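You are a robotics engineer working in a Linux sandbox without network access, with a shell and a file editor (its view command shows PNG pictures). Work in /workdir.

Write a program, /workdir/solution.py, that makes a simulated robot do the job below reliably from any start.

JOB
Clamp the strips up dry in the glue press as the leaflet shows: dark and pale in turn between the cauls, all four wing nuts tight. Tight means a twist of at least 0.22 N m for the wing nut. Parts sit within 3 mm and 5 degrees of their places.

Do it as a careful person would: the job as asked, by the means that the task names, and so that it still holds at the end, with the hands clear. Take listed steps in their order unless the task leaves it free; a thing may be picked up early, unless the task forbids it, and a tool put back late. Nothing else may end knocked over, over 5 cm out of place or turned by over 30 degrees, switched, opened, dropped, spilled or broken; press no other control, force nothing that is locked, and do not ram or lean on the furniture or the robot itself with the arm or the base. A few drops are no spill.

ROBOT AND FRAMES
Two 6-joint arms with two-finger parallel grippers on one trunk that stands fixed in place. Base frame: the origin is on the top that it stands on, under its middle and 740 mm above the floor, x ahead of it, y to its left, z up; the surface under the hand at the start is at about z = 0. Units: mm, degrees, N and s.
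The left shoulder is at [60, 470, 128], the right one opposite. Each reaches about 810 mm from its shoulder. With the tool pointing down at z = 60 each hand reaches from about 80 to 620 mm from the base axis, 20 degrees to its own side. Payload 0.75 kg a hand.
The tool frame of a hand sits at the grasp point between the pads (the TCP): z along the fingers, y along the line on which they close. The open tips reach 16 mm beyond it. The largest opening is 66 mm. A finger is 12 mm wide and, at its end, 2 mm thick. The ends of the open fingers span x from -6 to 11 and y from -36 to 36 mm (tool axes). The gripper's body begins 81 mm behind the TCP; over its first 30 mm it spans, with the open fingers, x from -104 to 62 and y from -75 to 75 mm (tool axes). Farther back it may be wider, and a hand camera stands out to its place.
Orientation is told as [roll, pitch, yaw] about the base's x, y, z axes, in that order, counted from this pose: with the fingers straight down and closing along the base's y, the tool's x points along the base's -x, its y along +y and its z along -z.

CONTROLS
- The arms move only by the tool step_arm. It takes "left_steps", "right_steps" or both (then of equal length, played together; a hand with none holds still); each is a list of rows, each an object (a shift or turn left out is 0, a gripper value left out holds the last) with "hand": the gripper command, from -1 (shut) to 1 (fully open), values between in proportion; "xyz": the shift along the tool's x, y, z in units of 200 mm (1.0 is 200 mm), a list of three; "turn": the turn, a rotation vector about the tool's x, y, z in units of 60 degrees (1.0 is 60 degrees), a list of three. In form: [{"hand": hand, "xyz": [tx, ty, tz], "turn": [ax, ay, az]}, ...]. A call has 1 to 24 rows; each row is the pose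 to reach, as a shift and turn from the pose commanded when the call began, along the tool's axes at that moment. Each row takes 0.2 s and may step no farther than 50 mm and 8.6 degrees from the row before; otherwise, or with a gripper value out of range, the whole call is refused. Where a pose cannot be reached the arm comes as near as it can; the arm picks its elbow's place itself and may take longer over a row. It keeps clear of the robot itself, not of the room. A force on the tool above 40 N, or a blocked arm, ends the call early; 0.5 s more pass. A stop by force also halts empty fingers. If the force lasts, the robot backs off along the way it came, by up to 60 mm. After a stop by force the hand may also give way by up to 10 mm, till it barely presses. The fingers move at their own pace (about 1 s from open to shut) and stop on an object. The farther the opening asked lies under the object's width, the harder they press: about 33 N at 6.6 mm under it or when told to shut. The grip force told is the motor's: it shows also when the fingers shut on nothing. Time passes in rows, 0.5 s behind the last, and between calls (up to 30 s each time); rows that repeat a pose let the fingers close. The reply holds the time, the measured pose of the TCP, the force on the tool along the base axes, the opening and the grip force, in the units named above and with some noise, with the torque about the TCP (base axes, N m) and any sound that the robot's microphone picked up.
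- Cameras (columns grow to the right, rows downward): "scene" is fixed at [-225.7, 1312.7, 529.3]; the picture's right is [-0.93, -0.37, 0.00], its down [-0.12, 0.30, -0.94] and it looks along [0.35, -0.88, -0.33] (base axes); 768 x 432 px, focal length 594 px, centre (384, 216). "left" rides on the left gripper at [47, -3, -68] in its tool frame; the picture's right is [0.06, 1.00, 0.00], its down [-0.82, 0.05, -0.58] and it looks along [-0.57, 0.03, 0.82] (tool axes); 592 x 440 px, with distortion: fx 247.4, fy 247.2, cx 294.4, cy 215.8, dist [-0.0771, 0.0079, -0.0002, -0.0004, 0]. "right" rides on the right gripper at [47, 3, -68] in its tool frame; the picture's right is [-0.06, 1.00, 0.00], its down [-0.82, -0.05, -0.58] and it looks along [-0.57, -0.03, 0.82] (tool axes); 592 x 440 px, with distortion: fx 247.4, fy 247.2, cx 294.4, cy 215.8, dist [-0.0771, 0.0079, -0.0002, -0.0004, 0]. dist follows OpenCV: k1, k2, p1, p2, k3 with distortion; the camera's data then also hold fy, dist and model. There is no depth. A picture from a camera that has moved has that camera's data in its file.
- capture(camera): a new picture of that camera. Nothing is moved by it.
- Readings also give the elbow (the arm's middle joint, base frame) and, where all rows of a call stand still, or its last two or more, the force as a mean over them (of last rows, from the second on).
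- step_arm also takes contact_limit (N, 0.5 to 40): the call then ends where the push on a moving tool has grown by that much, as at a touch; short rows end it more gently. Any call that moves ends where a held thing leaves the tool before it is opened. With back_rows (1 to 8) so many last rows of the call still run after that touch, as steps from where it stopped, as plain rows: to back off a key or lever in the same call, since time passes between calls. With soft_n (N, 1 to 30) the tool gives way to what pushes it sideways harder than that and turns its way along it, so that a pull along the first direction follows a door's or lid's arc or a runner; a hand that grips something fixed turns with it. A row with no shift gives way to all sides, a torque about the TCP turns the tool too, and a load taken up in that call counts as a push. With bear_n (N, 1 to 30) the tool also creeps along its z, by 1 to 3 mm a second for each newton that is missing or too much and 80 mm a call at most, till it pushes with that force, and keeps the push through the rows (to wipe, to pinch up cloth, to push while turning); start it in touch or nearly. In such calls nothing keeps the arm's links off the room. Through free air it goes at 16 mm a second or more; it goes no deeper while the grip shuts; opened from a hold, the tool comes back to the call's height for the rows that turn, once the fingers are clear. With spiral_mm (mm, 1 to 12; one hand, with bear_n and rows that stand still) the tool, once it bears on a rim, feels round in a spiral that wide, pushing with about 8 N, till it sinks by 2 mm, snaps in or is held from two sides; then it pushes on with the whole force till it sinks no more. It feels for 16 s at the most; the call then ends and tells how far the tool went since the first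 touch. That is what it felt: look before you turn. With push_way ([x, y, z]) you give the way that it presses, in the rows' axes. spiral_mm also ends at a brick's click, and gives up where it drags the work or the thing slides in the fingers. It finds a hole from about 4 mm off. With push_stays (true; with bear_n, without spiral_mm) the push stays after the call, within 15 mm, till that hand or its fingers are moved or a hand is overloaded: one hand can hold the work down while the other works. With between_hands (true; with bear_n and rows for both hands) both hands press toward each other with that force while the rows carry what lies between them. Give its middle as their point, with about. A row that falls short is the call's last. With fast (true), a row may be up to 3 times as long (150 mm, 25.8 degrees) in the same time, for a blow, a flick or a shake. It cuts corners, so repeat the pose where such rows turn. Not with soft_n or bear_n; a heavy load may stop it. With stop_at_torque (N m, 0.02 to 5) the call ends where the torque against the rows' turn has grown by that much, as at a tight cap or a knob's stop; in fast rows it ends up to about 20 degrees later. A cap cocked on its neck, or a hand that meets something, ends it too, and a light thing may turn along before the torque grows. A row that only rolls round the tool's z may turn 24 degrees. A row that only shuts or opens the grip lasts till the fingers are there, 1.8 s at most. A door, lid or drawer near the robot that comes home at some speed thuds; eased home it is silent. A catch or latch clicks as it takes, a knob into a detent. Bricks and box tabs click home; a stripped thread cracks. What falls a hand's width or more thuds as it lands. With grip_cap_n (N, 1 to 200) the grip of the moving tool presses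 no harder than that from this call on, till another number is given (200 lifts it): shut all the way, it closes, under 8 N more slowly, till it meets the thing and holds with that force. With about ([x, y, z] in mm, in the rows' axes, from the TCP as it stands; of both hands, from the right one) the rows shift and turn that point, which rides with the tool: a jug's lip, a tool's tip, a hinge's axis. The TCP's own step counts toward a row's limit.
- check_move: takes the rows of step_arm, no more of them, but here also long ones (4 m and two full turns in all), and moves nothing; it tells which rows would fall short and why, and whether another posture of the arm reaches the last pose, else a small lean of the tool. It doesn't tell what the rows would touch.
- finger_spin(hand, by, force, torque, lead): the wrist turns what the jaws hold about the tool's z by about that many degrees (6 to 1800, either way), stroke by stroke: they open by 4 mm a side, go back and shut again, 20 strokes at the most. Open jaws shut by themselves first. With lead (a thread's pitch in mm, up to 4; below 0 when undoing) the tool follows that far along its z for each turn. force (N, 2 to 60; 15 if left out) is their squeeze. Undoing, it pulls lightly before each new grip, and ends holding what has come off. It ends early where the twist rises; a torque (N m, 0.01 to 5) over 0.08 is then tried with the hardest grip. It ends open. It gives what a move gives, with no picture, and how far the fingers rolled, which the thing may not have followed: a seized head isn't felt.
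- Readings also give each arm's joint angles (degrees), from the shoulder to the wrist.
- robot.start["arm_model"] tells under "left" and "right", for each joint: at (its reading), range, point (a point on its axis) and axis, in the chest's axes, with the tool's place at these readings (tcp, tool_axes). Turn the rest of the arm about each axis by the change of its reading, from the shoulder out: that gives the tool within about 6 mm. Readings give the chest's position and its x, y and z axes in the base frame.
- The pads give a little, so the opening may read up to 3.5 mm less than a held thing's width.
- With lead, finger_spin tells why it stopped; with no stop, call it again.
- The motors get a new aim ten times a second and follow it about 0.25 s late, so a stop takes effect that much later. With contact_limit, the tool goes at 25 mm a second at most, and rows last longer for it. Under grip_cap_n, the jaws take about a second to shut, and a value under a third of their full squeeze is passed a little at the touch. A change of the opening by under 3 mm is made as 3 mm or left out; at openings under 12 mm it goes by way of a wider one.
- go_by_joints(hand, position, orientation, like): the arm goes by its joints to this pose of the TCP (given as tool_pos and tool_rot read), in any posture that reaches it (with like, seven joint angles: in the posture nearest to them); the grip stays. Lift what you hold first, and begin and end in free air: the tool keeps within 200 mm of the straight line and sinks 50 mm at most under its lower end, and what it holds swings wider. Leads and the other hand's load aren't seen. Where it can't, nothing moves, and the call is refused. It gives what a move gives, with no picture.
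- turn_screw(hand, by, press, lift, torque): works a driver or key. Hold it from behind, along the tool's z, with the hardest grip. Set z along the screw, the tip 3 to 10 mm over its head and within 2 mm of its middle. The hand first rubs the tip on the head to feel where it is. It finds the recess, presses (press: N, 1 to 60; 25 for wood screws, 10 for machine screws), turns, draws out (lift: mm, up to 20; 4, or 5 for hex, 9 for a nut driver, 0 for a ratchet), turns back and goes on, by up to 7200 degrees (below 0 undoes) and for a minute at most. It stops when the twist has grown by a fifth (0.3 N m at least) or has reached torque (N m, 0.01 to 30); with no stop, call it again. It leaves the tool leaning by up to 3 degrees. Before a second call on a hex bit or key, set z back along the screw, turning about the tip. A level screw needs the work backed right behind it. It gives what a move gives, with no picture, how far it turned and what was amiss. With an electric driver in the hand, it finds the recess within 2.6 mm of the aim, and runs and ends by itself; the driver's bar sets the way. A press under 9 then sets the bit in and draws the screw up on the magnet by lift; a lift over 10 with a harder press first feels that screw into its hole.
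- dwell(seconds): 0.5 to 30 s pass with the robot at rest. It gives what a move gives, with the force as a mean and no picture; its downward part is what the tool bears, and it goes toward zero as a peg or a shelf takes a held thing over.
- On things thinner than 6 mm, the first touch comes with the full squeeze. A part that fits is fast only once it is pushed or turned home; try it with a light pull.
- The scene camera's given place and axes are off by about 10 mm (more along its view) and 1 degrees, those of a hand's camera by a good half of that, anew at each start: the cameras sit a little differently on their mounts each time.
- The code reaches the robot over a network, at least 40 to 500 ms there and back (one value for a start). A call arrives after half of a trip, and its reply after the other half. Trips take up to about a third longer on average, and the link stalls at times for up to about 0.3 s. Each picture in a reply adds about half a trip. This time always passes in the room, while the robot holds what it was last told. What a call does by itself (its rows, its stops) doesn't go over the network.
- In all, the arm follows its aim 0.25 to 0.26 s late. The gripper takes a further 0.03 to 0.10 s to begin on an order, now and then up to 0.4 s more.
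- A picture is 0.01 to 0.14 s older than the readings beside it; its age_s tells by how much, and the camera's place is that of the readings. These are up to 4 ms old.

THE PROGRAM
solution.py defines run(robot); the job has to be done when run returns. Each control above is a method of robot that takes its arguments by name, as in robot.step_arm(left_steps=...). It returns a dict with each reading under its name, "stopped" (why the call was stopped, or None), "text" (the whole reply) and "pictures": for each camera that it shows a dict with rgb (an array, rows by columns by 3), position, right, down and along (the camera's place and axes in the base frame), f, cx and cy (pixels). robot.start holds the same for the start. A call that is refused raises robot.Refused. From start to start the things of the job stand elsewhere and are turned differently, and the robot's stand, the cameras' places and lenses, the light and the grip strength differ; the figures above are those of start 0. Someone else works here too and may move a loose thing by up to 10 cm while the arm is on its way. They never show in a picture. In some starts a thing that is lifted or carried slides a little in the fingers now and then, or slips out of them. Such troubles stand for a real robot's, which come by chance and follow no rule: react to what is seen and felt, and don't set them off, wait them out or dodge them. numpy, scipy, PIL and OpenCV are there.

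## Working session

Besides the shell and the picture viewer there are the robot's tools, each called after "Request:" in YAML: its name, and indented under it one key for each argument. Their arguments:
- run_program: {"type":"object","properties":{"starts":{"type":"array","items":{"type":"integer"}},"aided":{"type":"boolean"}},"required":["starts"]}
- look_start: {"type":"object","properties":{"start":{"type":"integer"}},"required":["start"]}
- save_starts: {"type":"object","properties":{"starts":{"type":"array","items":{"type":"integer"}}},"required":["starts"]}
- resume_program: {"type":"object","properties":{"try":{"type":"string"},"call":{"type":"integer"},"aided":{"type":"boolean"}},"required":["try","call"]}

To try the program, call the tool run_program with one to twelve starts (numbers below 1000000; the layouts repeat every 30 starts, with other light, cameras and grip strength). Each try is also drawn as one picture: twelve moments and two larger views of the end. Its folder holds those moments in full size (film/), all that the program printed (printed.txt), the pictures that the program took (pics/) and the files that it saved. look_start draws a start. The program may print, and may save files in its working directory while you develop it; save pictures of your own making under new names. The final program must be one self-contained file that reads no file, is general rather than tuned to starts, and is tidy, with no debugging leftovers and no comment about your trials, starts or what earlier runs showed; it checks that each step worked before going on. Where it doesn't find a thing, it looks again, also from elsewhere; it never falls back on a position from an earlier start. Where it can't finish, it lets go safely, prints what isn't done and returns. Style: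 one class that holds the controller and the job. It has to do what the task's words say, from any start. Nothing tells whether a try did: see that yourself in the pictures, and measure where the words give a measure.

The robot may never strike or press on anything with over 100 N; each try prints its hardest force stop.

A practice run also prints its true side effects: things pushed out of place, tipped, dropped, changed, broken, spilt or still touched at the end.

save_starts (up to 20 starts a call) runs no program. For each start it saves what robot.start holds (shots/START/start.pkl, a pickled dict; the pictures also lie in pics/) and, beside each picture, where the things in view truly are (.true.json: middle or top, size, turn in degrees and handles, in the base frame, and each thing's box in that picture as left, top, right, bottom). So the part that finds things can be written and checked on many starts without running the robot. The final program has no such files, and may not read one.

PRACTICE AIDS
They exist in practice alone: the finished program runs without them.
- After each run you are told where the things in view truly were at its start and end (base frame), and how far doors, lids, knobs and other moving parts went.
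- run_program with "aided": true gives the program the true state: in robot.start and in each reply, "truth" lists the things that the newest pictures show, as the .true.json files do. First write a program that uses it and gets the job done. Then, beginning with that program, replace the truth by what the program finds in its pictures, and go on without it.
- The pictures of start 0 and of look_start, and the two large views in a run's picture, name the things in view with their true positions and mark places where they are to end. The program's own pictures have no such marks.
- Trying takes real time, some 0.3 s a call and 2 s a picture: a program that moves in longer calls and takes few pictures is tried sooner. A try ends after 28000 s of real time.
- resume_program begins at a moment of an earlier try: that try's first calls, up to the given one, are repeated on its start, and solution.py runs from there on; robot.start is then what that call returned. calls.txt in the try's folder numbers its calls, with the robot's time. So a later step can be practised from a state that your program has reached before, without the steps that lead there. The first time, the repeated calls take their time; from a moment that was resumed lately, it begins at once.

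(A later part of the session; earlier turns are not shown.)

```bash
cd /workdir; cat src/p5_motion.py src/p6_plan.py
```

```text
    # -------------------------------------------------------------- motion

    def other(self, arm):
        return self.arms[arm is self.arms[0]]

    @staticmethod
    def solve(arm, tool):
        """Joint readings at which the tool truly is at a pose (None if out of reach), and the stretch."""
        q, stretch = joint_angles(arm.side, inverse(arm.base.pose) @ tool @ inverse(arm.slack.pose))
        q = q - arm.offset
        return q if stretch < REACH and (q > JOINT_LOW).all() and (q < JOINT_HIGH).all() else None, stretch

    def joints_for(self, arm, tool):
        q = self.solve(arm, tool)[0]
        if q is None:
            raise Trouble("a pose is out of reach")
        return q

    def strain(self, arm, tool):
        """How awkward a pose is for an arm; infinite if it leaves no reserve."""
        q, stretch = self.solve(arm, tool)
        if q is None or stretch > REACH - 4 or min((q - JOINT_LOW).min(), (JOINT_HIGH - q).min()) < 5:
            return math.inf
        return (max(0, stretch - 560) / 22) ** 2 + (q[3] / 50) ** 2 + (q[5] / 130) ** 2

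    def send(self, arm, commands, width=None, **options):
        """Play commanded joint angles, one set to a row; return why that stopped early, if it did."""
        for first in range(0, len(commands), 24):
            start, rows = inverse(joint_frames(arm.side, arm.command)[-1]), []
            for q in commands[first:first + 24]:
                step = start @ joint_frames(arm.side, q)[-1]
                rows.append({"xyz": (step[:3, 3] / 200).tolist(), "turn": (turn_between(np.eye(4), step) / 60).tolist()})
            if width is not None:
                arm.asked, rows[0]["hand"] = width, 2 * min(width, OPEN) / OPEN - 1
            reply = self.robot.step_arm(**{arm.name + "_steps": rows}, **options)
            arm.command, arm.width, arm.reply = q, reply[arm.name + "_width"], reply
            self.note_joints(arm, self.read_joints(arm, self.read_tool(reply, arm.name)))
            if reply["stopped"]:
                arm.command, arm.trim = arm.q, np.zeros((2, 6))
                return reply["stopped"]
        return None

    @staticmethod
    def lead(arm, q):
        """How far the command has to be ahead of the joints, going the way they last went."""
        sag, friction = joint_lag(arm.side, q)
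        return arm.way * friction - sag + np.where(arm.way > 0, *arm.trim)

    @staticmethod
    def paced(arm, commands, speed):
        """Rows along a string of commands that start and end gently; speed is in mm a row."""
        commands = np.array(commands)
        poses = [joint_frames(arm.side, q)[-1] for q in commands]
        effort = np.cumsum([0] + [max(size(b[:3, 3] - a[:3, 3]), 5.4 * size(turn_between(a, b)), 1e-3) / speed
                                  for a, b in zip(poses, poses[1:])])
        for count in itertools.count(2):
            steps = np.minimum(1, np.minimum(np.arange(1, count + 1) / 2, np.arange(count, 0, -1) / 3))
            if steps.sum() >= effort[-1]:
                at = steps.cumsum() / steps.sum() * effort[-1]
                return list(np.array([np.interp(at, effort, joint) for joint in commands.T]).T)

    def follow(self, arm, legs, speed, width=None, free=True):
        """Take the joints through strings of readings; in free air, learn the lead from the result."""
        rows, last = [arm.command], arm.q
        for leg in legs:
            commands = [rows[-1]]
            for q in leg:
                arm.way, last = np.where(np.abs(q - last) > 0.05, np.sign(q - last), arm.way), q
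                commands.append(q + self.lead(arm, q))
            rows += self.paced(arm, commands, speed)
        stopped = self.send(arm, rows[1:] + rows[-1:] * 2, width)
        if stopped:
            raise Trouble(f"the {arm.name} arm was stopped: {stopped}")
        if free:
            share = np.where([arm.way > 0, arm.way < 0], 1.0, 0.5)
            arm.trim = np.clip(arm.trim + share * (last - arm.q), -1.5, 1.5)

    def straight(self, arm, start, end, spacing=10.0):
        count = int(max(size(end[:3, 3] - start[:3, 3]), 3 * size(turn_between(start, end))) / spacing) + 1
        return [self.joints_for(arm, blend(start, end, k / count)) for k in range(1, count + 1)]

    def glide(self, arm, tool, speed=15, width=None, free=True):
        """Move in a straight line."""
        self.follow(arm, [self.straight(arm, self.tool(arm), tool)], speed, width, free)

    def settle(self, arm, tool, tolerance, points=(PINCH,), tries=5):
        """Correct the pose till the given points of the hand are where they should be; height counts less."""
        for attempt in range(tries + 1):
            miss = max(size(each * (1, 1, 0.5)) for each in apply(self.tool(arm), points) - apply(tool, points))
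            if miss < tolerance or attempt == tries:
                return miss
            self.follow(arm, [[self.joints_for(arm, tool)]], 15)

    def set_fingers(self, arm, width):
        self.send(arm, [arm.command], width)

    def travel(self, arm, goal, width=None):
        """Go to a pose by a way that is clear of everything known."""
        if self.other(arm).at_work:
            self.park(self.other(arm))
        self.move_clear(arm, goal, width)
        arm.at_work = True

    def move_clear(self, arm, goal, width=None):
        legs = self.route(arm, goal, max(arm.width, width or 0))
        arm.trim *= 0.5
        self.follow(arm, legs, 30 if self.held(arm) else 40, width)

    def park(self, arm):
        self.move_clear(arm, hand_pose((320, arm.side * 460, 280)))
        arm.at_work = False

    # ------------------------------------------------------------ planning

    def obstacles(self, arm=None, but=None):
        """Points on everything that an arm has to keep off."""
        bodies = [(self.where(thing), thing.shape) for thing in self.things if thing is not but and not thing.holder]
        bodies += [(frame((60, y, 0)), ARM_FOOT) for y in (470, -470)] + [(np.eye(4), MAST)]
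        if self.press:
            bodies.append((self.rack.pose if self.rack else shifted(self.press.pose, (190, 0, 0)), LEAFLET))
        if arm:
            other = self.other(arm)
            bodies += [(self.tool(other) @ pose, shape) for pose, shape in hand_parts(other.width)]
        return np.vstack([apply(pose, shape.cloud) for pose, shape in bodies])

    def room(self, cloud, tool, width, load=None):
        """Clearance of the hand, and of what it holds, from a cloud, the table and the side walls."""
        parts = [(tool @ pose, shape) for pose, shape in hand_parts(width) + ([(load.pose, load.shape)] if load else [])]
        corners = np.vstack([apply(pose, shape.corners) for pose, shape in parts])
        floor, walls = corners[:, 2].min(), [arm.wall - (arm.side * corners[:, 1]).max() for arm in self.arms]
        return min(gap_to(cloud, parts), max(floor, min(3 * floor, 6)), *walls)

    def within_reach(self, arm, tool):
        """The pose drawn toward the shoulder till the arm reaches it with ease."""
        inward = unit((arm.base.pose[:3, 3] - apply(tool, (0, 0, -HAND_LENGTH))) * (1, 1, 0))
        for distance in range(0, 300, 5):
            if self.solve(arm, shifted(tool, distance * inward))[1] < REACH - 5:
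                return shifted(tool, distance * inward)
        return tool

    def route(self, arm, goal, width):
        """Legs that lead to a pose: away from the start, across, and in to the goal."""
        cloud, load, start = self.obstacles(arm), self.held(arm), self.tool(arm)
        ends = [(pose[:3, 3], self.room(cloud, pose, width, load)) for pose in (start, goal)]

        def clear(leg):
            for tool in (self.tool(arm, leg[k]) for k in self.random.permutation(len(leg))):
                needed = min(20, *(gap - 1.5 + 0.1 * size(tool[:3, 3] - at) for at, gap in ends))
                if self.room(cloud, tool, width, load) < needed:
                    return False
            return True

        def ways_out(pose):
            yield 0, [self.joints_for(arm, pose)]
            ways = [(UP, 0), (-pose[:3, 2], 5)] + [(unit(turned(z=a)[:3, 0] + 2 * UP), 60) for a in range(0, 360, 90)]
            for (way, extra), distance in itertools.product(ways, (30, 60, 100, 150, 210)):
                try:
                    top = self.within_reach(arm, shifted(pose, distance * way))
                    yield distance + extra, [self.joints_for(arm, pose)] + self.straight(arm, pose, top)
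                except Trouble:
                    continue

        outs, ins, checked = list(ways_out(start)), list(ways_out(goal)), {}
        for (_, out), (_, back) in sorted(itertools.product(outs, ins), key=lambda pair: pair[0][0] + pair[1][0]):
            for leg in (out, back):
                if id(leg) not in checked:
                    checked[id(leg)] = len(leg) == 1 or clear(leg[1:])
            if checked[id(out)] and checked[id(back)]:
                swing = np.abs(back[-1] - out[-1]) @ (9, 8, 7, 3, 4, 2)
                across = list(np.linspace(out[-1], back[-1], int(swing / 18) + 2)[1:])
                if clear(across):
                    return [leg for leg in (out[1:], across, back[-2::-1]) if leg]
        raise Trouble("no clear way for the arm")

    def viewpoint(self, arm, target, distance, facing, slant, clearance=25):
        """The free pose nearest to the one asked from which the camera has target just ahead of the fingers."""
        cloud, options = self.obstacles(arm), []
        for swing, tip, back in itertools.product(range(-180, 180, 15), range(-10, 41, 10), (1, 1.25, 1.6)):
            tool = hand_pose((0, 0, 0), facing + swing, slant + tip - 12)
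            ray = apply(tool @ turned(y=-12), UP)
            tool = shifted(tool, target - back * distance * ray - apply(tool, arm.mount.pose[:3, 3]))
            if slant + tip <= 65:
                options.append(((swing / 30) ** 2 + (tip / 12) ** 2 + 8 * (back - 1) + self.strain(arm, tool) / 2, tool))
        for cost, tool in sorted(options, key=lambda option: option[0]):
            if cost < math.inf and self.room(cloud, tool, OPEN, self.held(arm)) >= clearance:
                return cost, tool
        return math.inf, None

    def peek(self, arm, target, distance, swing=0, slant=15, facing=None):
        """Go and look at a point; swing turns the camera from the arm's own direction."""
        target = np.array(target, float)
        if facing is None:
            facing = heading(target - arm.shoulder[:3, 3]) + arm.side * swing
        tool = self.viewpoint(arm, target, distance, facing, slant)[1]
        if tool is None:
            raise Trouble("no place to look from")
        self.travel(arm, tool, None if self.held(arm) else OPEN)
        return self.look(arm) if self.rack else self.snap(arm)

    def nearest_arm(self, point):
        return min(self.arms, key=lambda arm: size(point[:2] - arm.shoulder[:2, 3]) - 40 * arm.at_work)

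    def level(self, point):
        """Height of the bare surface under a point."""
        for fixture, half, top in ((self.press, (62, 125), PRESS_TOP), (self.rack, (50, 160), RACK_TOP)):
            if (np.abs(apply(inverse(fixture.pose), point)[:2]) < half).all():
                return top
        return 0.0

    def plan(self, thing, grips, goals, arms=None):
        """The easiest arm, grip and goal for moving a thing, or None.

        A goal has the thing's pose, how far above it the thing comes in (rise), how far
        above it the thing may be let go (spare), and a cost.
        """
        cloud, level, options = self.obstacles(but=thing), self.level(thing.pose[:3, 3]), []
        for grip in grips:
            tool = thing.pose @ grip.tool
            lift = level + 1.6 - apply(tool, box((-1.3, 8.5), (-grip.opening / 2, grip.opening / 2), [FINGERTIP]))[:, 2].min()
            if tool[2, 2] > -0.5 or lift > grip.play:
                continue
            tool = shifted(tool, max(lift, 0) * UP)
            for arm in arms or self.arms:
                pick = Record(arm=arm, grip=inverse(thing.pose) @ tool, width=grip.width, opening=grip.opening, gap=None)
                cost = grip.cost + (self.strain(arm, tool) + self.strain(arm, shifted(tool, HOVER * UP))) / 2
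                for goal in goals if cost < math.inf else ():
                    end = goal.pose @ pick.grip
                    if end[2, 2] < -0.5:
                        strain = (self.strain(arm, end) + self.strain(arm, shifted(end, goal.rise * UP))) / 2
                        options.append((cost + strain + goal.cost + 0.3 * self.other(arm).at_work, pick, goal))
        best = None
        for cost, pick, goal in sorted(options, key=lambda option: option[0]):
            if cost >= (best.cost if best else math.inf):
                break
            if pick.gap is None:
                pick.gap = min(self.room(cloud, shifted(thing.pose @ pick.grip, z * UP), pick.opening) for z in (0, 12, 28))
            for fall in np.arange(0, goal.spare + 1, 4) if pick.gap > 1.2 else ():
                gap = min(self.room(cloud, shifted(goal.pose @ pick.grip, z * UP), pick.opening)
                          for z in np.linspace(fall, goal.rise, 4))
                total = cost + fall / 10 + max(0, 5 - pick.gap) + max(0, 6 - gap) / 2
                if gap > 1.2 and total < (best.cost if best else math.inf):
                    best = Record(**vars(pick), thing=thing, goal=goal, fall=fall, cost=total)
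                if gap > 6:
                    break
        return best
```

```bash
cd /workdir; cat src/p7_find.py src/p8_job.py; cat dev/hooks.py dev/build.py dev/ed.py dev/sheet.py
```

```text
    # ------------------------------------------------------- finding things

    def find_press(self):
        stand_in = Record(shape=PRESS, slot=True, holder=None, placed=False)
        for (x, y), arm in itertools.product(((250, 0), (330, 80), (180, -80)), self.arms):
            view = self.peek(arm, (x, y + arm.side * 30, 0), 370, slant=20, facing=0)
            for pose in self.scan([view], PRESS, PRESS_TOP, (270, 0), (180, 280), np.arange(-21, 22, 3), 3, step=4):
                fit = self.confirm([view], stand_in, pose, (6, 6, 12, 3, 3, 3))
                if fit.match > SURE and fit.count > 80:
                    self.press = self.new_thing("press", PRESS, frame(fit.pose[:3, 3] * (1, 1, 0),
                                                (0, 0, heading(fit.pose[:, 0]))), flat(20, 4))
                    self.measure(view, self.press)
                    return [view]
        raise Trouble("the press was not found")

    def tour(self, arm):
        """Pictures of the press from all round, of the arm's side of the table, and of the fingers."""
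        views, centre = [], apply(self.press.pose, (0, 0, PRESS_TOP))
        for distance, swing, slant in ((330, 50, 15), (290, -50, 15), (300, -125, 5), (290, 0, 40),
                                       (270, 135, 5), (270, 65, 30)):
            views.append(self.peek(arm, centre + (0, arm.side * 25, 0), distance, swing, slant))
            self.measure(views[-1], self.press, SURE)
        views.append(self.peek(arm, centre + (170, arm.side * 70, 0), 300, 30, 35))
        views += self.sweep(arm, 0)
        self.travel(arm, hand_pose((380, arm.side * 440, 300), tilt=50))
        for width in (18, OPEN):
            self.set_fingers(arm, width)
            views.append(self.snap(arm))
            views[-1].fingers = True
        return views

    def sweep(self, arm, shift):
        """Pictures that cover the arm's side of the table, the first of them looking outward."""
        inner = self.press.pose[1, 3] + arm.side * 220
        rows = np.linspace(arm.side * 430, inner, 2 + (arm.side * inner < 180))
        spots = [(350, arm.side * 560, 90 * arm.side, 25)] + [(330, y, -90 * arm.side, 10) for y in rows]
        spots += [(x, arm.side * 380, 0, 10) for x in (440, 240)]
        return [self.peek(arm, (x + shift, y + shift, 0), 370, slant=slant, facing=facing + shift)
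                for x, y, facing, slant in spots]

    def find_wall(self, arm, views):
        """How far out the table is free on an arm's side."""
        foot = Record(edges=line((-200, 0, 0), (200, 0, 0), (0, -arm.side, 0)), planes=[], rounds=(),
                      centre=np.zeros(3), radius=200.0)
        outermost = max((arm.side * apply(thing.pose, thing.shape.corners)[:, 1]).max() for thing in self.things)
        nearest = max(outermost + 8, 570)
        for pose in self.scan(views, foot, 0, (370, arm.side * (nearest + 130)), (1, 130), np.arange(-3, 4), 1, 0.4):
            return arm.side * pose[1, 3] - 8
        return nearest + 120

    def calibrate(self, views):
        """Work the arms' errors out anew from stored views, starting from the present estimate."""
        now = [arm.q for arm in self.arms]
        for arm in self.arms:
            self.doubt_arm(arm)
        for thing in self.things:
            self.assume(thing, thing.pose, flat(8, 2))
        for view in views:
            self.note_joints(view.arm, view.q)
            if hasattr(view, "fingers"):
                fingers = Record(shape=finger_outline(view.width), slot=None, holder=view.arm, pose=np.eye(4),
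                                 pivot=np.zeros(3))
                view.fingers = self.measure(view, fingers, SURE)
            else:
                for thing in self.things:
                    self.measure(view, thing, SURE)
        for arm, q in zip(self.arms, now):
            self.note_joints(arm, q)
            self.assume(arm.slack, np.eye(4), SLACK)
        for view in views:
            view.camera = self.tool(view.arm, view.q) @ view.arm.mount.pose

    def plank_name(self, shape, colour):
        red, green, blue = colour
        if shape is BATTEN:
            return "cross batten" if red > blue + 15 else None
        if green > red:
            return "green caul"
        return "dark strip" if red - green > 1.1 * (green - blue) else "pale strip"

    def spot_planks(self, views, shape, centre, span, but=None):
        """Planks on the table that are not known yet, as (name, pose)."""
        stand_in, found = but or Record(shape=shape, slot=True, holder=None, placed=False), []
        taken = [thing.pose[:3, 3] for thing in self.things if thing is not but and not thing.holder]
        for pose in self.scan(views, shape, shape.thickness, centre, span, np.arange(0, 180, 3), 12):
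            if all(size(pose[:3, 3] - point) > 20 for point in taken):
                fit = self.confirm(views, stand_in, pose, (2, 2, 1, 0.1, 0.1, 2))
                colour = self.colour(fit.views, stand_in, fit.pose)
                if fit.match > SURE and fit.count > 40 and colour is not None:
                    taken.append(fit.pose[:3, 3])
                    found.append((self.plank_name(shape, colour), fit.pose))
        return found

    def named(self, name):
        return [thing for thing in self.things if thing.name == name]

    def survey(self):
        """Calibrate both arms and find the press, the rack and the planks."""
        for arm in self.arms:
            self.park(arm)
        views = self.find_press()
        for arm in self.arms:
            views += self.tour(arm)
        self.calibrate(views)
        table = [view for view in views if not hasattr(view, "fingers")]
        if not all(any(getattr(view, "fingers", None) for view in views if view.arm is arm) for arm in self.arms):
            raise Trouble("the fingers were not seen")
        for shift in (40, -40, None):
            for pose in () if self.rack else self.scan(table, RACK, RACK_TOP, self.press.pose[:2, 3] + (205, 0),
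                                                       (100, 150), np.arange(-20, 21, 2), 1):
                fit = self.confirm(table, Record(shape=RACK, slot=True, holder=None, placed=False), pose, flat(3, 2))
                if fit.match > SEEN:
                    self.rack = self.new_thing("rack", RACK, fit.pose, flat(2, 1))
            for shape in (STRIP, BATTEN):
                for name, pose in self.spot_planks(table, shape, (340, 0), (300, 680)):
                    if name and len(self.named(name)) < PLANKS[name][1]:
                        pose[2, 3] = PLANKS[name][0].thickness / 2
                        self.new_thing(name, PLANKS[name][0], pose, flat(2, 1))
            if self.rack and all(len(self.named(name)) == count for name, (_, count) in PLANKS.items()):
                break
            if shift is None:
                raise Trouble("not all the parts were found")
            for arm in self.arms:
                more = self.sweep(arm, shift) + [self.peek(arm, apply(self.press.pose, (130, shift, 0)), 300, shift, 25)]
                views, table = views + more, table + more
        self.calibrate(views)
        for arm in self.arms:
            arm.wall = self.find_wall(arm, table)
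        self.add_small_parts()

    def add_small_parts(self):
        """Expect the pins, washers and nuts at their seats on the rack; each is looked for before it is taken."""
        seats = ([("guide pin", PIN, (0, y, 54)) for y in (140, -140)]
                 + [("washer", WASHER, (-28, y, 27.7)) for y in RACK_ROW]
                 + [("wing nut", NUT, (22.5, y, RACK_TOP)) for y in RACK_ROW])
        for name, shape, seat in seats:
            self.new_thing(name, shape, self.rack.pose @ frame(seat), flat(2, 0))

    # ------------------------------------------------------------ handling

    def rest(self, thing, pose, shift=3.0, turn=3.0):
        """Expect a thing to rest at about this pose."""
        thing.holder = None
        if thing.name == "guide pin" and lean(pose) < 45:
            self.assume(thing, pose, (0.4, 0.4, 1, turn, turn, 0), (0, 0, -40 * np.sign(pose[2, 2])))
        else:
            self.assume(thing, pose, flat(shift, turn * (thing.name != "washer")))

    def fetch(self, thing, grips, goals):
        """Pick a thing up so that it can be brought to one of the goals."""
        for _ in range(4):
            plan = self.plan(thing, grips, goals)
            if not plan:
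                raise Trouble(f"no way to take the {thing.name}")
            arm, expected = plan.arm, thing.pose
            self.travel(arm, shifted(expected @ plan.grip, HOVER * UP), OPEN)
            self.rest(thing, expected)
            if not self.measure(self.look(arm), thing):
                raise Trouble(f"the {thing.name} is not where it was")
            if size(thing.pose[:3, 3] - expected[:3, 3]) < 5 and size(turn_between(expected, thing.pose)) < 6:
                break
        self.glide(arm, shifted(thing.pose @ plan.grip, 20 * UP), width=plan.opening)
        self.measure(self.look(arm), thing)
        self.settle(arm, shifted(thing.pose @ plan.grip, 16 * UP), 1.2, tries=2)
        self.glide(arm, shifted(thing.pose @ plan.grip, 3 * UP), 8)
        self.glide(arm, thing.pose @ plan.grip, 8)
        self.settle(arm, thing.pose @ plan.grip, 0.8, tries=3)
        self.set_fingers(arm, 0)
        if not -4.5 < arm.width - plan.width < 2.5:
            self.set_fingers(arm, plan.opening)
            self.glide(arm, shifted(self.tool(arm), 30 * UP))
            raise Trouble(f"the fingers missed the {thing.name}")
        thing.holder, thing.pose = arm, inverse(self.tool(arm)) @ thing.pose
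        self.glide(arm, shifted(self.tool(arm), 35 * UP), 12)
        self.check_hold(thing)
        return plan

    def check_hold(self, thing):
        """See how a thing sits in the fingers."""
        arm = thing.holder
        view = self.look(arm)
        for spread in ((1, 1, 1, 1.5, 2, 1.5), (5, 1, 5, 3, 15, 3)):
            self.assume(thing, thing.pose, spread, apply(inverse(thing.pose), PINCH))
            if self.measure(view, thing, SURE) or spread[0] > 1 and self.measure(view, thing):
                return view
        raise Trouble(f"the {thing.name} is not seen in the fingers")

    def present(self, thing, pose, tolerance):
        """Bring a held thing exactly to a pose in free air."""
        tool = pose @ inverse(thing.pose)
        self.glide(thing.holder, tool, 10)
        return self.settle(thing.holder, tool, tolerance, apply(thing.pose, thing.shape.keys))

    def lower(self, thing, pose, speed=6):
        """Lower a held thing to a pose; return how far above it the thing stays."""
        self.glide(thing.holder, pose @ inverse(thing.pose), speed, free=False)
        return self.where(thing)[2, 3] - pose[2, 3]

    def let_go(self, plan, pose, rise=25):
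        arm = plan.arm
        self.set_fingers(arm, plan.opening)
        self.rest(plan.thing, pose)
        self.glide(arm, self.within_reach(arm, shifted(self.tool(arm), rise * UP)), 12)

    # --------------------------------------------------------------- steps

    def set_pin(self, hole):
        def seat():
            return self.press.pose @ frame((*hole, PRESS_TOP - HOLE_DEPTH + 51))

        pin = min((pin for pin in self.named("guide pin") if not pin.placed),
                  key=lambda pin: size(pin.pose[:3, 3] - seat()[:3, 3]))
        goals = [make_goal(seat() @ turned(z=spin), HOLE_DEPTH + 25) for spin in range(0, 360, 15)]
        plan = self.fetch(pin, pin_grips(), goals)
        arm, spin = plan.arm, inverse(seat()) @ plan.goal.pose
        self.travel(arm, shifted(seat() @ spin, (HOLE_DEPTH + 22) * UP) @ inverse(pin.pose))
        self.check_hold(pin)
        self.present(pin, shifted(seat() @ spin, (HOLE_DEPTH + 8) * UP), 1.5)
        self.check_hold(pin)
        self.present(pin, shifted(seat() @ spin, (HOLE_DEPTH + 4) * UP), 0.7)
        for z in (8, 0, -4, -8):
            print("pin short by", self.lower(pin, shifted(seat() @ spin, z * UP)), self.where(pin)[:3, 3] - seat()[:3, 3])
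        self.let_go(plan, seat(), 35)
        pin.placed = True
        self.assume(pin, seat(), (0.4, 0.4, 4, 2, 2, 0), (0, 0, -40))
        self.measure(self.look(arm), pin)
        self.measure(self.peek(arm, apply(seat(), (0, 0, 20)), 150, 60, 45), pin)
        self.measure(self.peek(arm, apply(seat(), (0, 0, 20)), 150, -20, 45), pin)
        print("pin", pin.pose[:3, 3] - seat()[:3, 3], lean(pin.pose))

    def work(self):
        self.survey()
        for hole in PIN_HOLES:
            self.set_pin(hole)


def run(robot):
    GluePress(robot).work()
# ---------------------------------------------------------------- dev hooks
import os, pickle, time, traceback
np.set_printoptions(precision=2, suppress=True, linewidth=200)
SHAPES = {k: v for k, v in globals().items() if isinstance(v, Record) and hasattr(v, 'cloud')}
class Pk(pickle.Pickler):
    def persistent_id(self, o):
        if isinstance(o, Record):
            for k, v in SHAPES.items():
                if o is v: return k
class Up(pickle.Unpickler):
    def persistent_load(self, k): return SHAPES[k]
    def find_class(self, m, n): return Record if n == 'Record' else super().find_class(m, n)
import sys, types
_m = types.ModuleType('devrec'); _m.Record = Record; sys.modules['devrec'] = _m; Record.__module__ = 'devrec'
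class Counted:
    def __init__(s, robot, n=0): s.r, s.n, s.start, s.Refused, s.pics, s.truth = robot, n, robot.start, robot.Refused, 0, None
    def __getattr__(s, name):
        f = getattr(s.r, name)
        def g(**kw):
            r = f(**kw); s.n += 1
            if name == 'capture': s.pics += 1
            if r.get('truth'): s.truth = r['truth']
            first = r.get('text', '').split('\nt:')[0]
            if r.get('stopped') or any(w in r.get('text', '') for w in ('short', 'sound', 'heard', 'click', 'thud', 'crack')): print(f'   [{s.n}] !! {r.get("stopped")} | {r["text"][:330]!r}')
            return r
        return g
STAGES = ('survey', 'set_pin', 'stack', 'lay_batten', 'set_washer', 'find_nuts', 'ready_nut', 'start_nut', 'tighten', 'fit_nut', 'review')
class Dev(GluePress):
    stage = 0; skip = 0; depth = 0; ov = None
    def log(s, *a): print(f'   [{s.robot.n}]', *a)
    def flush(s):
        if s.ov is not None: cv2.imwrite(s.ov[1], s.ov[2], [cv2.IMWRITE_JPEG_QUALITY, 88])
        s.ov = None
    def snap(s, arm):
        v = super().snap(arm); v.n = s.robot.n; s.flush(); os.makedirs('ov', exist_ok=True); os.makedirs('views', exist_ok=True)
        s.ov = (v, f'ov/{v.n:04d}.jpg', cv2.resize(v.rgb[:, :, ::-1], None, fx=2, fy=2, interpolation=cv2.INTER_CUBIC))
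        if s.rack and DEV.get('views', '1') == '1':
            with open(f'views/{v.n:04d}.pkl', 'wb') as f: Pk(f).dump((s.state(), v))
        return v
    def state(s): return {k: v for k, v in vars(s).items() if k not in ('robot', 'ov', 'depth', 'skip', 'stage')}
    def measure(s, view, thing, *a, **k):
        s.last_fit = None; before = s.where(thing); r = super().measure(view, thing, *a, **k); f = s.last_fit; s.last_fit = None
        if s.ov is not None and s.ov[0] is view and f is not None:
            m = s.marks(view, thing, s.where(thing) if r else f.pose, np.zeros(3))
            for u in (m.pixels + .5) * 2 - .5: cv2.circle(s.ov[2], (int(u[0] * 16), int(u[1] * 16)), 14, (0, 255, 0) if r else (0, 0, 255), -1, cv2.LINE_AA, 4)
            if s.rack and (thing not in (s.press, s.rack) or size(f.twist[:3]) > 1.5 and r or f.count > 60 and not r):
                s.log(f'see {getattr(thing, "name", "fingers")}{" held" if thing.holder else ""}: {"ok" if r else "NO"} {f.match:.2f} n{f.count} twist', f.twist)
        return r
    def fit(s, *a, **k):
        s.last_fit = super().fit(*a, **k); return s.last_fit
    def settle(s, arm, tool, tol, *a, **k):
        n = s.robot.n; s.trace = [s.tool(arm)[:3, 3] - tool[:3, 3]]; s.tgt = tool; r = super().settle(arm, tool, tol, *a, **k)
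        s.log(f'settle {s.robot.n - n} -> {r:.2f} (tol {tol})', *[np.round(t, 1) for t in s.trace]); s.trace = None; return r
    def follow(s, arm, legs, *a, **k):
        q0 = arm.q; t0 = arm.trim.copy(); super().follow(arm, legs, *a, **k)
        if getattr(s, 'trace', None): s.trace.append(s.tool(arm)[:3, 3] - s.tgt[:3, 3])
        with open('moves.txt', 'a') as f: f.write(' '.join('%.3f' % x for x in np.r_[s.robot.n, arm.side, a[0], k.get('free', a[2] if len(a) > 2 else True), q0, legs[-1][-1], arm.q, arm.command, arm.way, s.tool(arm)[:3, 3] - s.tool(arm, legs[-1][-1])[:3, 3]]) + '\n')
    def plan(s, thing, *a, **k):
        t = time.process_time(); p = super().plan(thing, *a, **k)
        if p:
            d = lambda M: f'at {M[:3,3].round()} lean {lean(M):.0f} q6 {s.solve(p.arm, M)[0][5]:.0f} str {s.solve(p.arm, M)[1]:.0f}'
            s.log(f'plan {thing.name}: {p.arm.name} cost {p.cost:.1f} gap {p.gap:.1f} fall {p.fall} open {p.opening} | {d(thing.pose @ p.grip)} -> {d(p.goal.pose @ p.grip)} ({time.process_time() - t:.1f}s)')
        else: s.log(f'plan {thing.name}: none ({time.process_time() - t:.1f}s)')
        return p
    def set_fingers(s, arm, w):
        super().set_fingers(arm, w)
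        if w == 0 and s.depth_quiet(): s.log(f'grip {arm.width} force {arm.reply[arm.name + "_grasp_force"]}')
    def depth_quiet(s): return True
def staged(name):
    def f(s, *a, **k):
        if s.depth: return getattr(GluePress, name)(s, *a, **k)
        s.stage += 1
        if s.stage <= s.skip: return
        if s.stage > int(DEV.get('last', 999)): raise KeyboardInterrupt
        print(f'== stage {s.stage} {name} {[x for x in a if not isinstance(x, Record)]} call {s.robot.n} wall {time.time() - s.t0:.0f} cpu {time.process_time():.0f}'); s.depth = 1
        try: r = getattr(GluePress, name)(s, *a, **k)
        finally: s.depth = 0
        with open(f'state_{s.stage:02d}_{s.robot.n}.pkl', 'wb') as fh: Pk(fh).dump(s.state())
        if name == 'survey':
            for a in s.arms: print(a.name, 'wall', a.wall, 'offset', a.offset, 'mount', a.mount.pose[:3, 3] - a.told_mount[:3, 3], 'base', a.base.pose[:3, 3] - a.shoulder[:3, 3])
            print([(t.name, *t.pose[:2, 3].round().tolist(), round(heading(t.pose[:, 0]))) for t in s.things[:12]])
        return r
    return f
for _n in STAGES:
    if hasattr(GluePress, _n): setattr(Dev, _n, staged(_n))
def run(robot):
    if 'resume' in DEV:
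        job = Dev.__new__(Dev); vars(job).update(Up(open(DEV['resume'], 'rb')).load())
        _, st, n = os.path.basename(DEV['resume'])[:-4].split('_'); job.robot = Counted(robot, int(n)); job.skip = int(st)
    else: job = Dev(Counted(robot))
    job.t0 = time.time()
    try:
        if 'exp' in DEV: exec(open(DEV['exp']).read(), dict(globals(), job=job, s=job))
        else: job.work()
    except KeyboardInterrupt: pass
    except Exception: print(traceback.format_exc()[-1500:])
    job.flush(); print(f'end: call {job.robot.n} pics {job.robot.pics} wall {time.time() - job.t0:.0f} cpu {time.process_time():.0f}')
import glob,sys
src=''.join(open(f).read() for f in sorted(glob.glob('/workdir/src/p*.py')))
open('/workdir/job.py','w').write(src)
if len(sys.argv)>1 and sys.argv[1]=='final': open('/workdir/solution.py','w').write(src)
elif len(sys.argv)>1: open('/workdir/solution.py','w').write(src+'\n\nDEV=%r\n'%dict(a.split('=') for a in sys.argv[2:])+open('/workdir/dev/hooks.py').read())
import glob
def rep(old,new,count=1):
    hits=[f for f in sorted(glob.glob('/workdir/src/p*.py')) if old in open(f).read()]
    assert len(hits)>=1,('not found',old[:80])
    n=sum(open(f).read().count(old) for f in hits)
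    assert count==0 or n==count,('count',n,old[:80])
    for f in hits:
        s=open(f).read().replace(old,new);open(f,'w').write(s)
def func(name,new):
    """replace a whole def (method or function) by new text"""
    import re
    for f in sorted(glob.glob('/workdir/src/p*.py')):
        s=open(f).read();m=re.search(r'^( *)(@staticmethod\n *)?def '+name+r'\(',s,re.M)
        if m:
            ind=len(m.group(1));L=s[m.start():].split('\n');k=2 if m.group(2) else 1
            while k<len(L) and (not L[k].strip() or len(L[k])-len(L[k].lstrip())>ind):k+=1
            tail='\n'.join(L[k:]);new=new.strip('\n')
            open(f,'w').write(s[:m.start()]+(new+('\n\n' if ind and (tail.startswith(' ') or not tail) else '\n\n\n') if new else '')+tail);return
    raise KeyError(name)
import sys,cv2,glob,numpy as np
# sheet.py run cols scale n1 n2 ...   (n: call number, or a-b)
run,cols,k=sys.argv[1],int(sys.argv[2]),float(sys.argv[3]);F=sorted(glob.glob(f'/workdir/runs/{run}*/ov/*.jpg'));S=[]
for a in sys.argv[4:]:
    lo,hi=(a.split('-')*2)[:2];S+=[f for f in F if int(lo)<=int(f[-8:-4])<=int(hi)]
I=[]
for f in S:
    im=cv2.resize(cv2.imread(f),None,fx=k/2,fy=k/2,interpolation=cv2.INTER_AREA);cv2.putText(im,f[-8:-4],(5,20),0,.6,(0,255,255),2);I.append(im)
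while len(I)%cols:I.append(0*I[0])
cv2.imwrite('/workdir/v/m.png',np.vstack([np.hstack(I[i:i+cols]) for i in range(0,len(I),cols)]))
```

```bash
cd /workdir; tail -60 runs/008_start0/printed.txt; python3 dev/sheet.py 008 3 0.9 66-81
```

```text
== stage 1 survey [] call 0 wall 0 cpu 1
   [65] see fingers held: ok 0.87 n149 twist [-0.66  0.13  0.21  0.17 -0.02 -0.14]
left wall 733.1734395004007 offset [-0.07  0.15 -0.09 -0.49  0.09 -2.02] mount [-1.85  1.07 -0.11] base [-1.79  2.07  0.74]
right wall 589.5 offset [-1.21  0.42  0.12  4.63 -0.27 -1.71] mount [-4.98  5.08 11.39] base [ 1.28 -3.21  0.57]
[('press', 242.0, 2.0, 0), ('rack', 454.0, 3.0, 1), ('pale strip', 289.0, -333.0, 0), ('pale strip', 305.0, -259.0, 5), ('green caul', 262.0, 178.0, 1), ('green caul', 216.0, -176.0, 4), ('pale strip', 295.0, -446.0, 28), ('dark strip', 326.0, 260.0, 4), ('dark strip', 357.0, 502.0, 63), ('dark strip', 297.0, 335.0, 5), ('cross batten', 338.0, 71.0, 98), ('cross batten', 326.0, -68.0, 93)]
== stage 2 set_pin [(0, 88)] call 65 wall 74 cpu 26
   [65] plan guide pin: left cost 0.5 gap 26.7 fall 0.0 open 26 | at [455. 140.  97.] lean 0 q6 -2 str 544 -> at [246.  89. 102.] lean 0 q6 51 str 461 (0.7s)
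   [68] see guide pin: ok 0.69 n40 twist [ 0.53 -0.26 -0.35  0.   -0.3  -0.03]
   [70] see guide pin: ok 0.67 n54 twist [-0.58  0.4  -0.39  0.35  0.69  0.04]
   [72] settle 2 -> 1.50 (tol 1.2) [-1.9 -0.1  2. ] [ 0.9 -0.6  1.5] [-0.7  1.  -1.7]
   [74] settle 0 -> 0.78 (tol 0.8) [ 0.4  0.4 -1.1]
   [75] grip 8.5 force 33.7
   [77] see guide pin held: ok 0.66 n62 twist [ 0.69  0.11 -0.83 -0.19  0.28  0.03]
   [79] see guide pin held: ok 0.64 n70 twist [-0.5   0.03 -1.18  1.03  4.   -0.01]
   [80] settle 0 -> 1.12 (tol 1.5) [ 0.3  0.2 -1.1]
   [81] see guide pin held: NO 0.57 n71 twist [-0.21  0.03 -0.79  0.1   2.41  0.03]
   [81] see guide pin held: NO 0.41 n56 twist [  0.65  -0.77  14.98   0.04 -15.69   0.78]
   [81] see guide pin held: NO 0.45 n69 twist [ 1.18 -1.78  8.24  0.97 -2.41 -0.2 ]
Traceback (most recent call last):
  File "solution.py", line 1303, in run
    else: job.work()
          ~~~~~~~~^^
  File "solution.py", line 1202, in work
    self.set_pin(hole)
    ~~~~~~~~~~~~^^^^^^
  File "solution.py", line 1285, in f
    try: r = getattr(GluePress, name)(s, *a, **k)
             ~~~~~~~~~~~~~~~~~~~~~~~~^^^^^^^^^^^^
  File "solution.py", line 1187, in set_pin
    self.check_hold(pin)
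    ~~~~~~~~~~~~~~~^^^^^
  File "solution.py", line 1154, in check_hold
    raise Trouble(f"the {thing.name} is not seen in the fingers")
<run_path>.Trouble: the guide pin is not seen in the fingers

end: call 81 pics 34 wall 92 cpu 30
```

View /workdir/v/m.png

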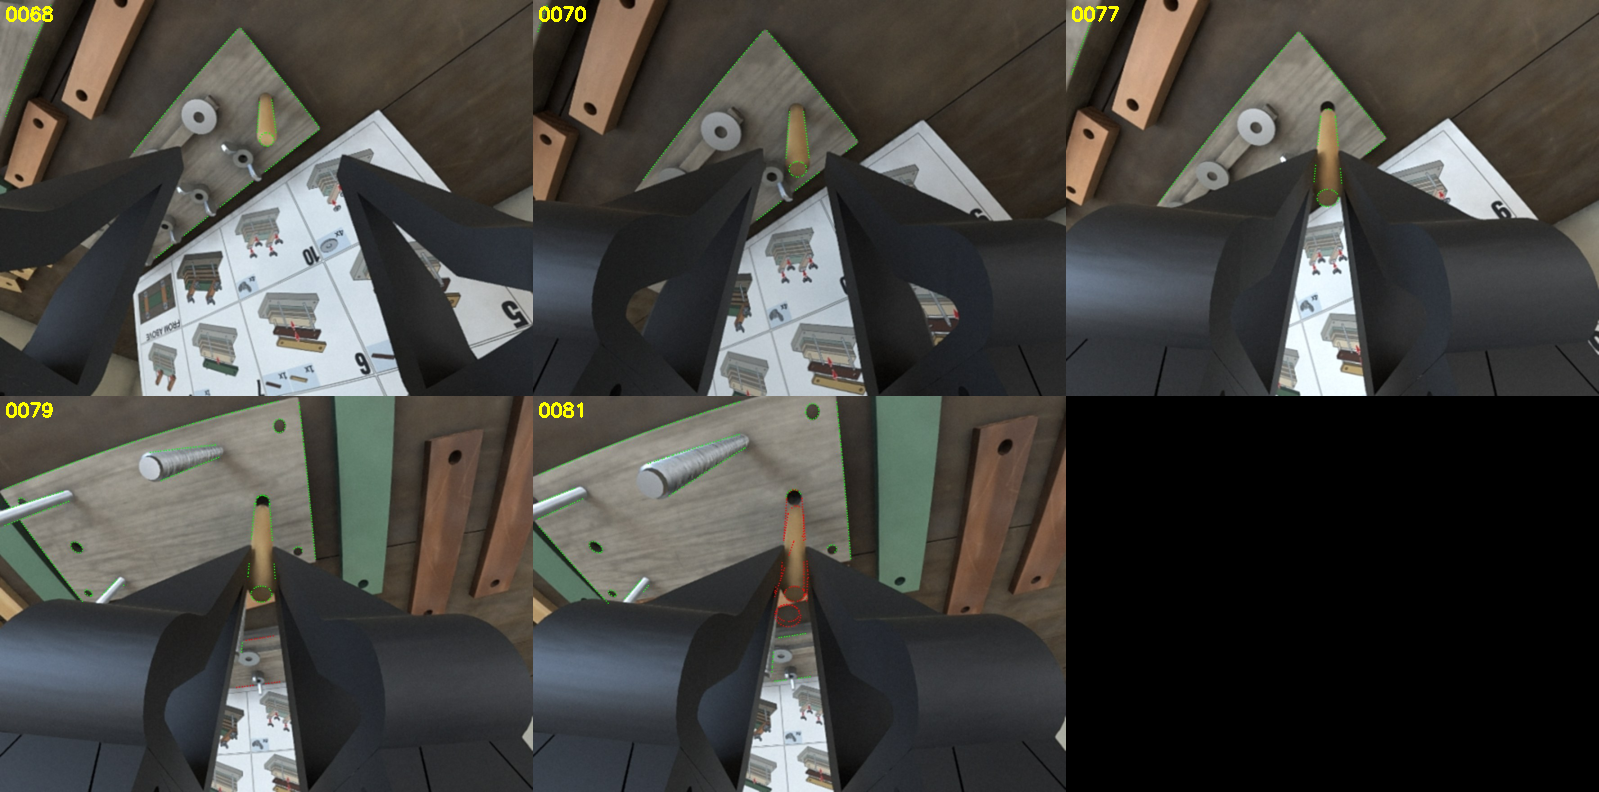

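View /workdir/start0/pics/000_scene.png

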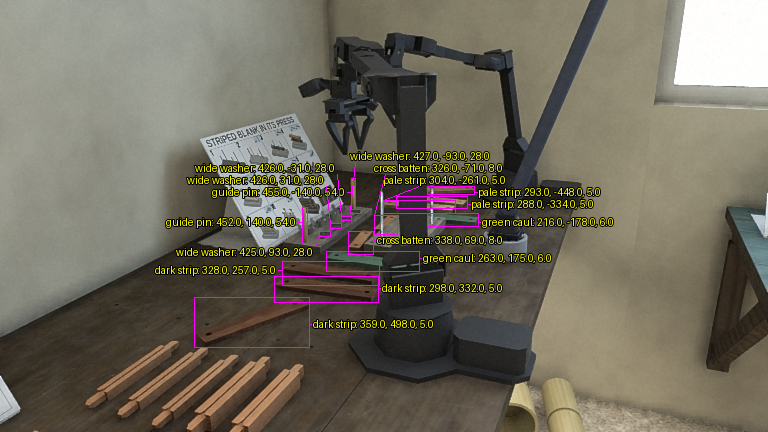

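```bash
cd /workdir; cat > dev/crop.py <<'E'
import sys,cv2,glob,numpy as np
# crop.py run x0 y0 x1 y1 scale calls...  (coordinates in the 1x picture); raw=1 env for raw view
import os
run=sys.argv[1];x0,y0,x1,y1=[int(2*float(a)) for a in sys.argv[2:6]];k=float(sys.argv[6]);F=sorted(glob.glob(f'/workdir/runs/{run}*/ov/*.jpg'));S=[]
for a in sys.argv[7:]:
    lo,hi=(a.split('-')*2)[:2];S+=[f for f in F if int(lo)<=int(f[-8:-4])<=int(hi)]
I=[]
for f in S:
    im=cv2.resize(cv2.imread(f)[y0:y1,x0:x1],None,fx=k/2,fy=k/2,interpolation=cv2.INTER_CUBIC);cv2.putText(im,f[-8:-4],(5,20),0,.6,(0,255,255),2);I.append(im)
cols=max(1,min(len(I),1700//I[0].shape[1]))
while len(I)%cols:I.append(0*I[0])
cv2.imwrite('/workdir/v/m.png',np.vstack([np.hstack(I[i:i+cols]) for i in range(0,len(I),cols)]))
E
python3 dev/crop.py 008 250 90 330 250 5 70 77 79 81
```

```text
(no output)
```

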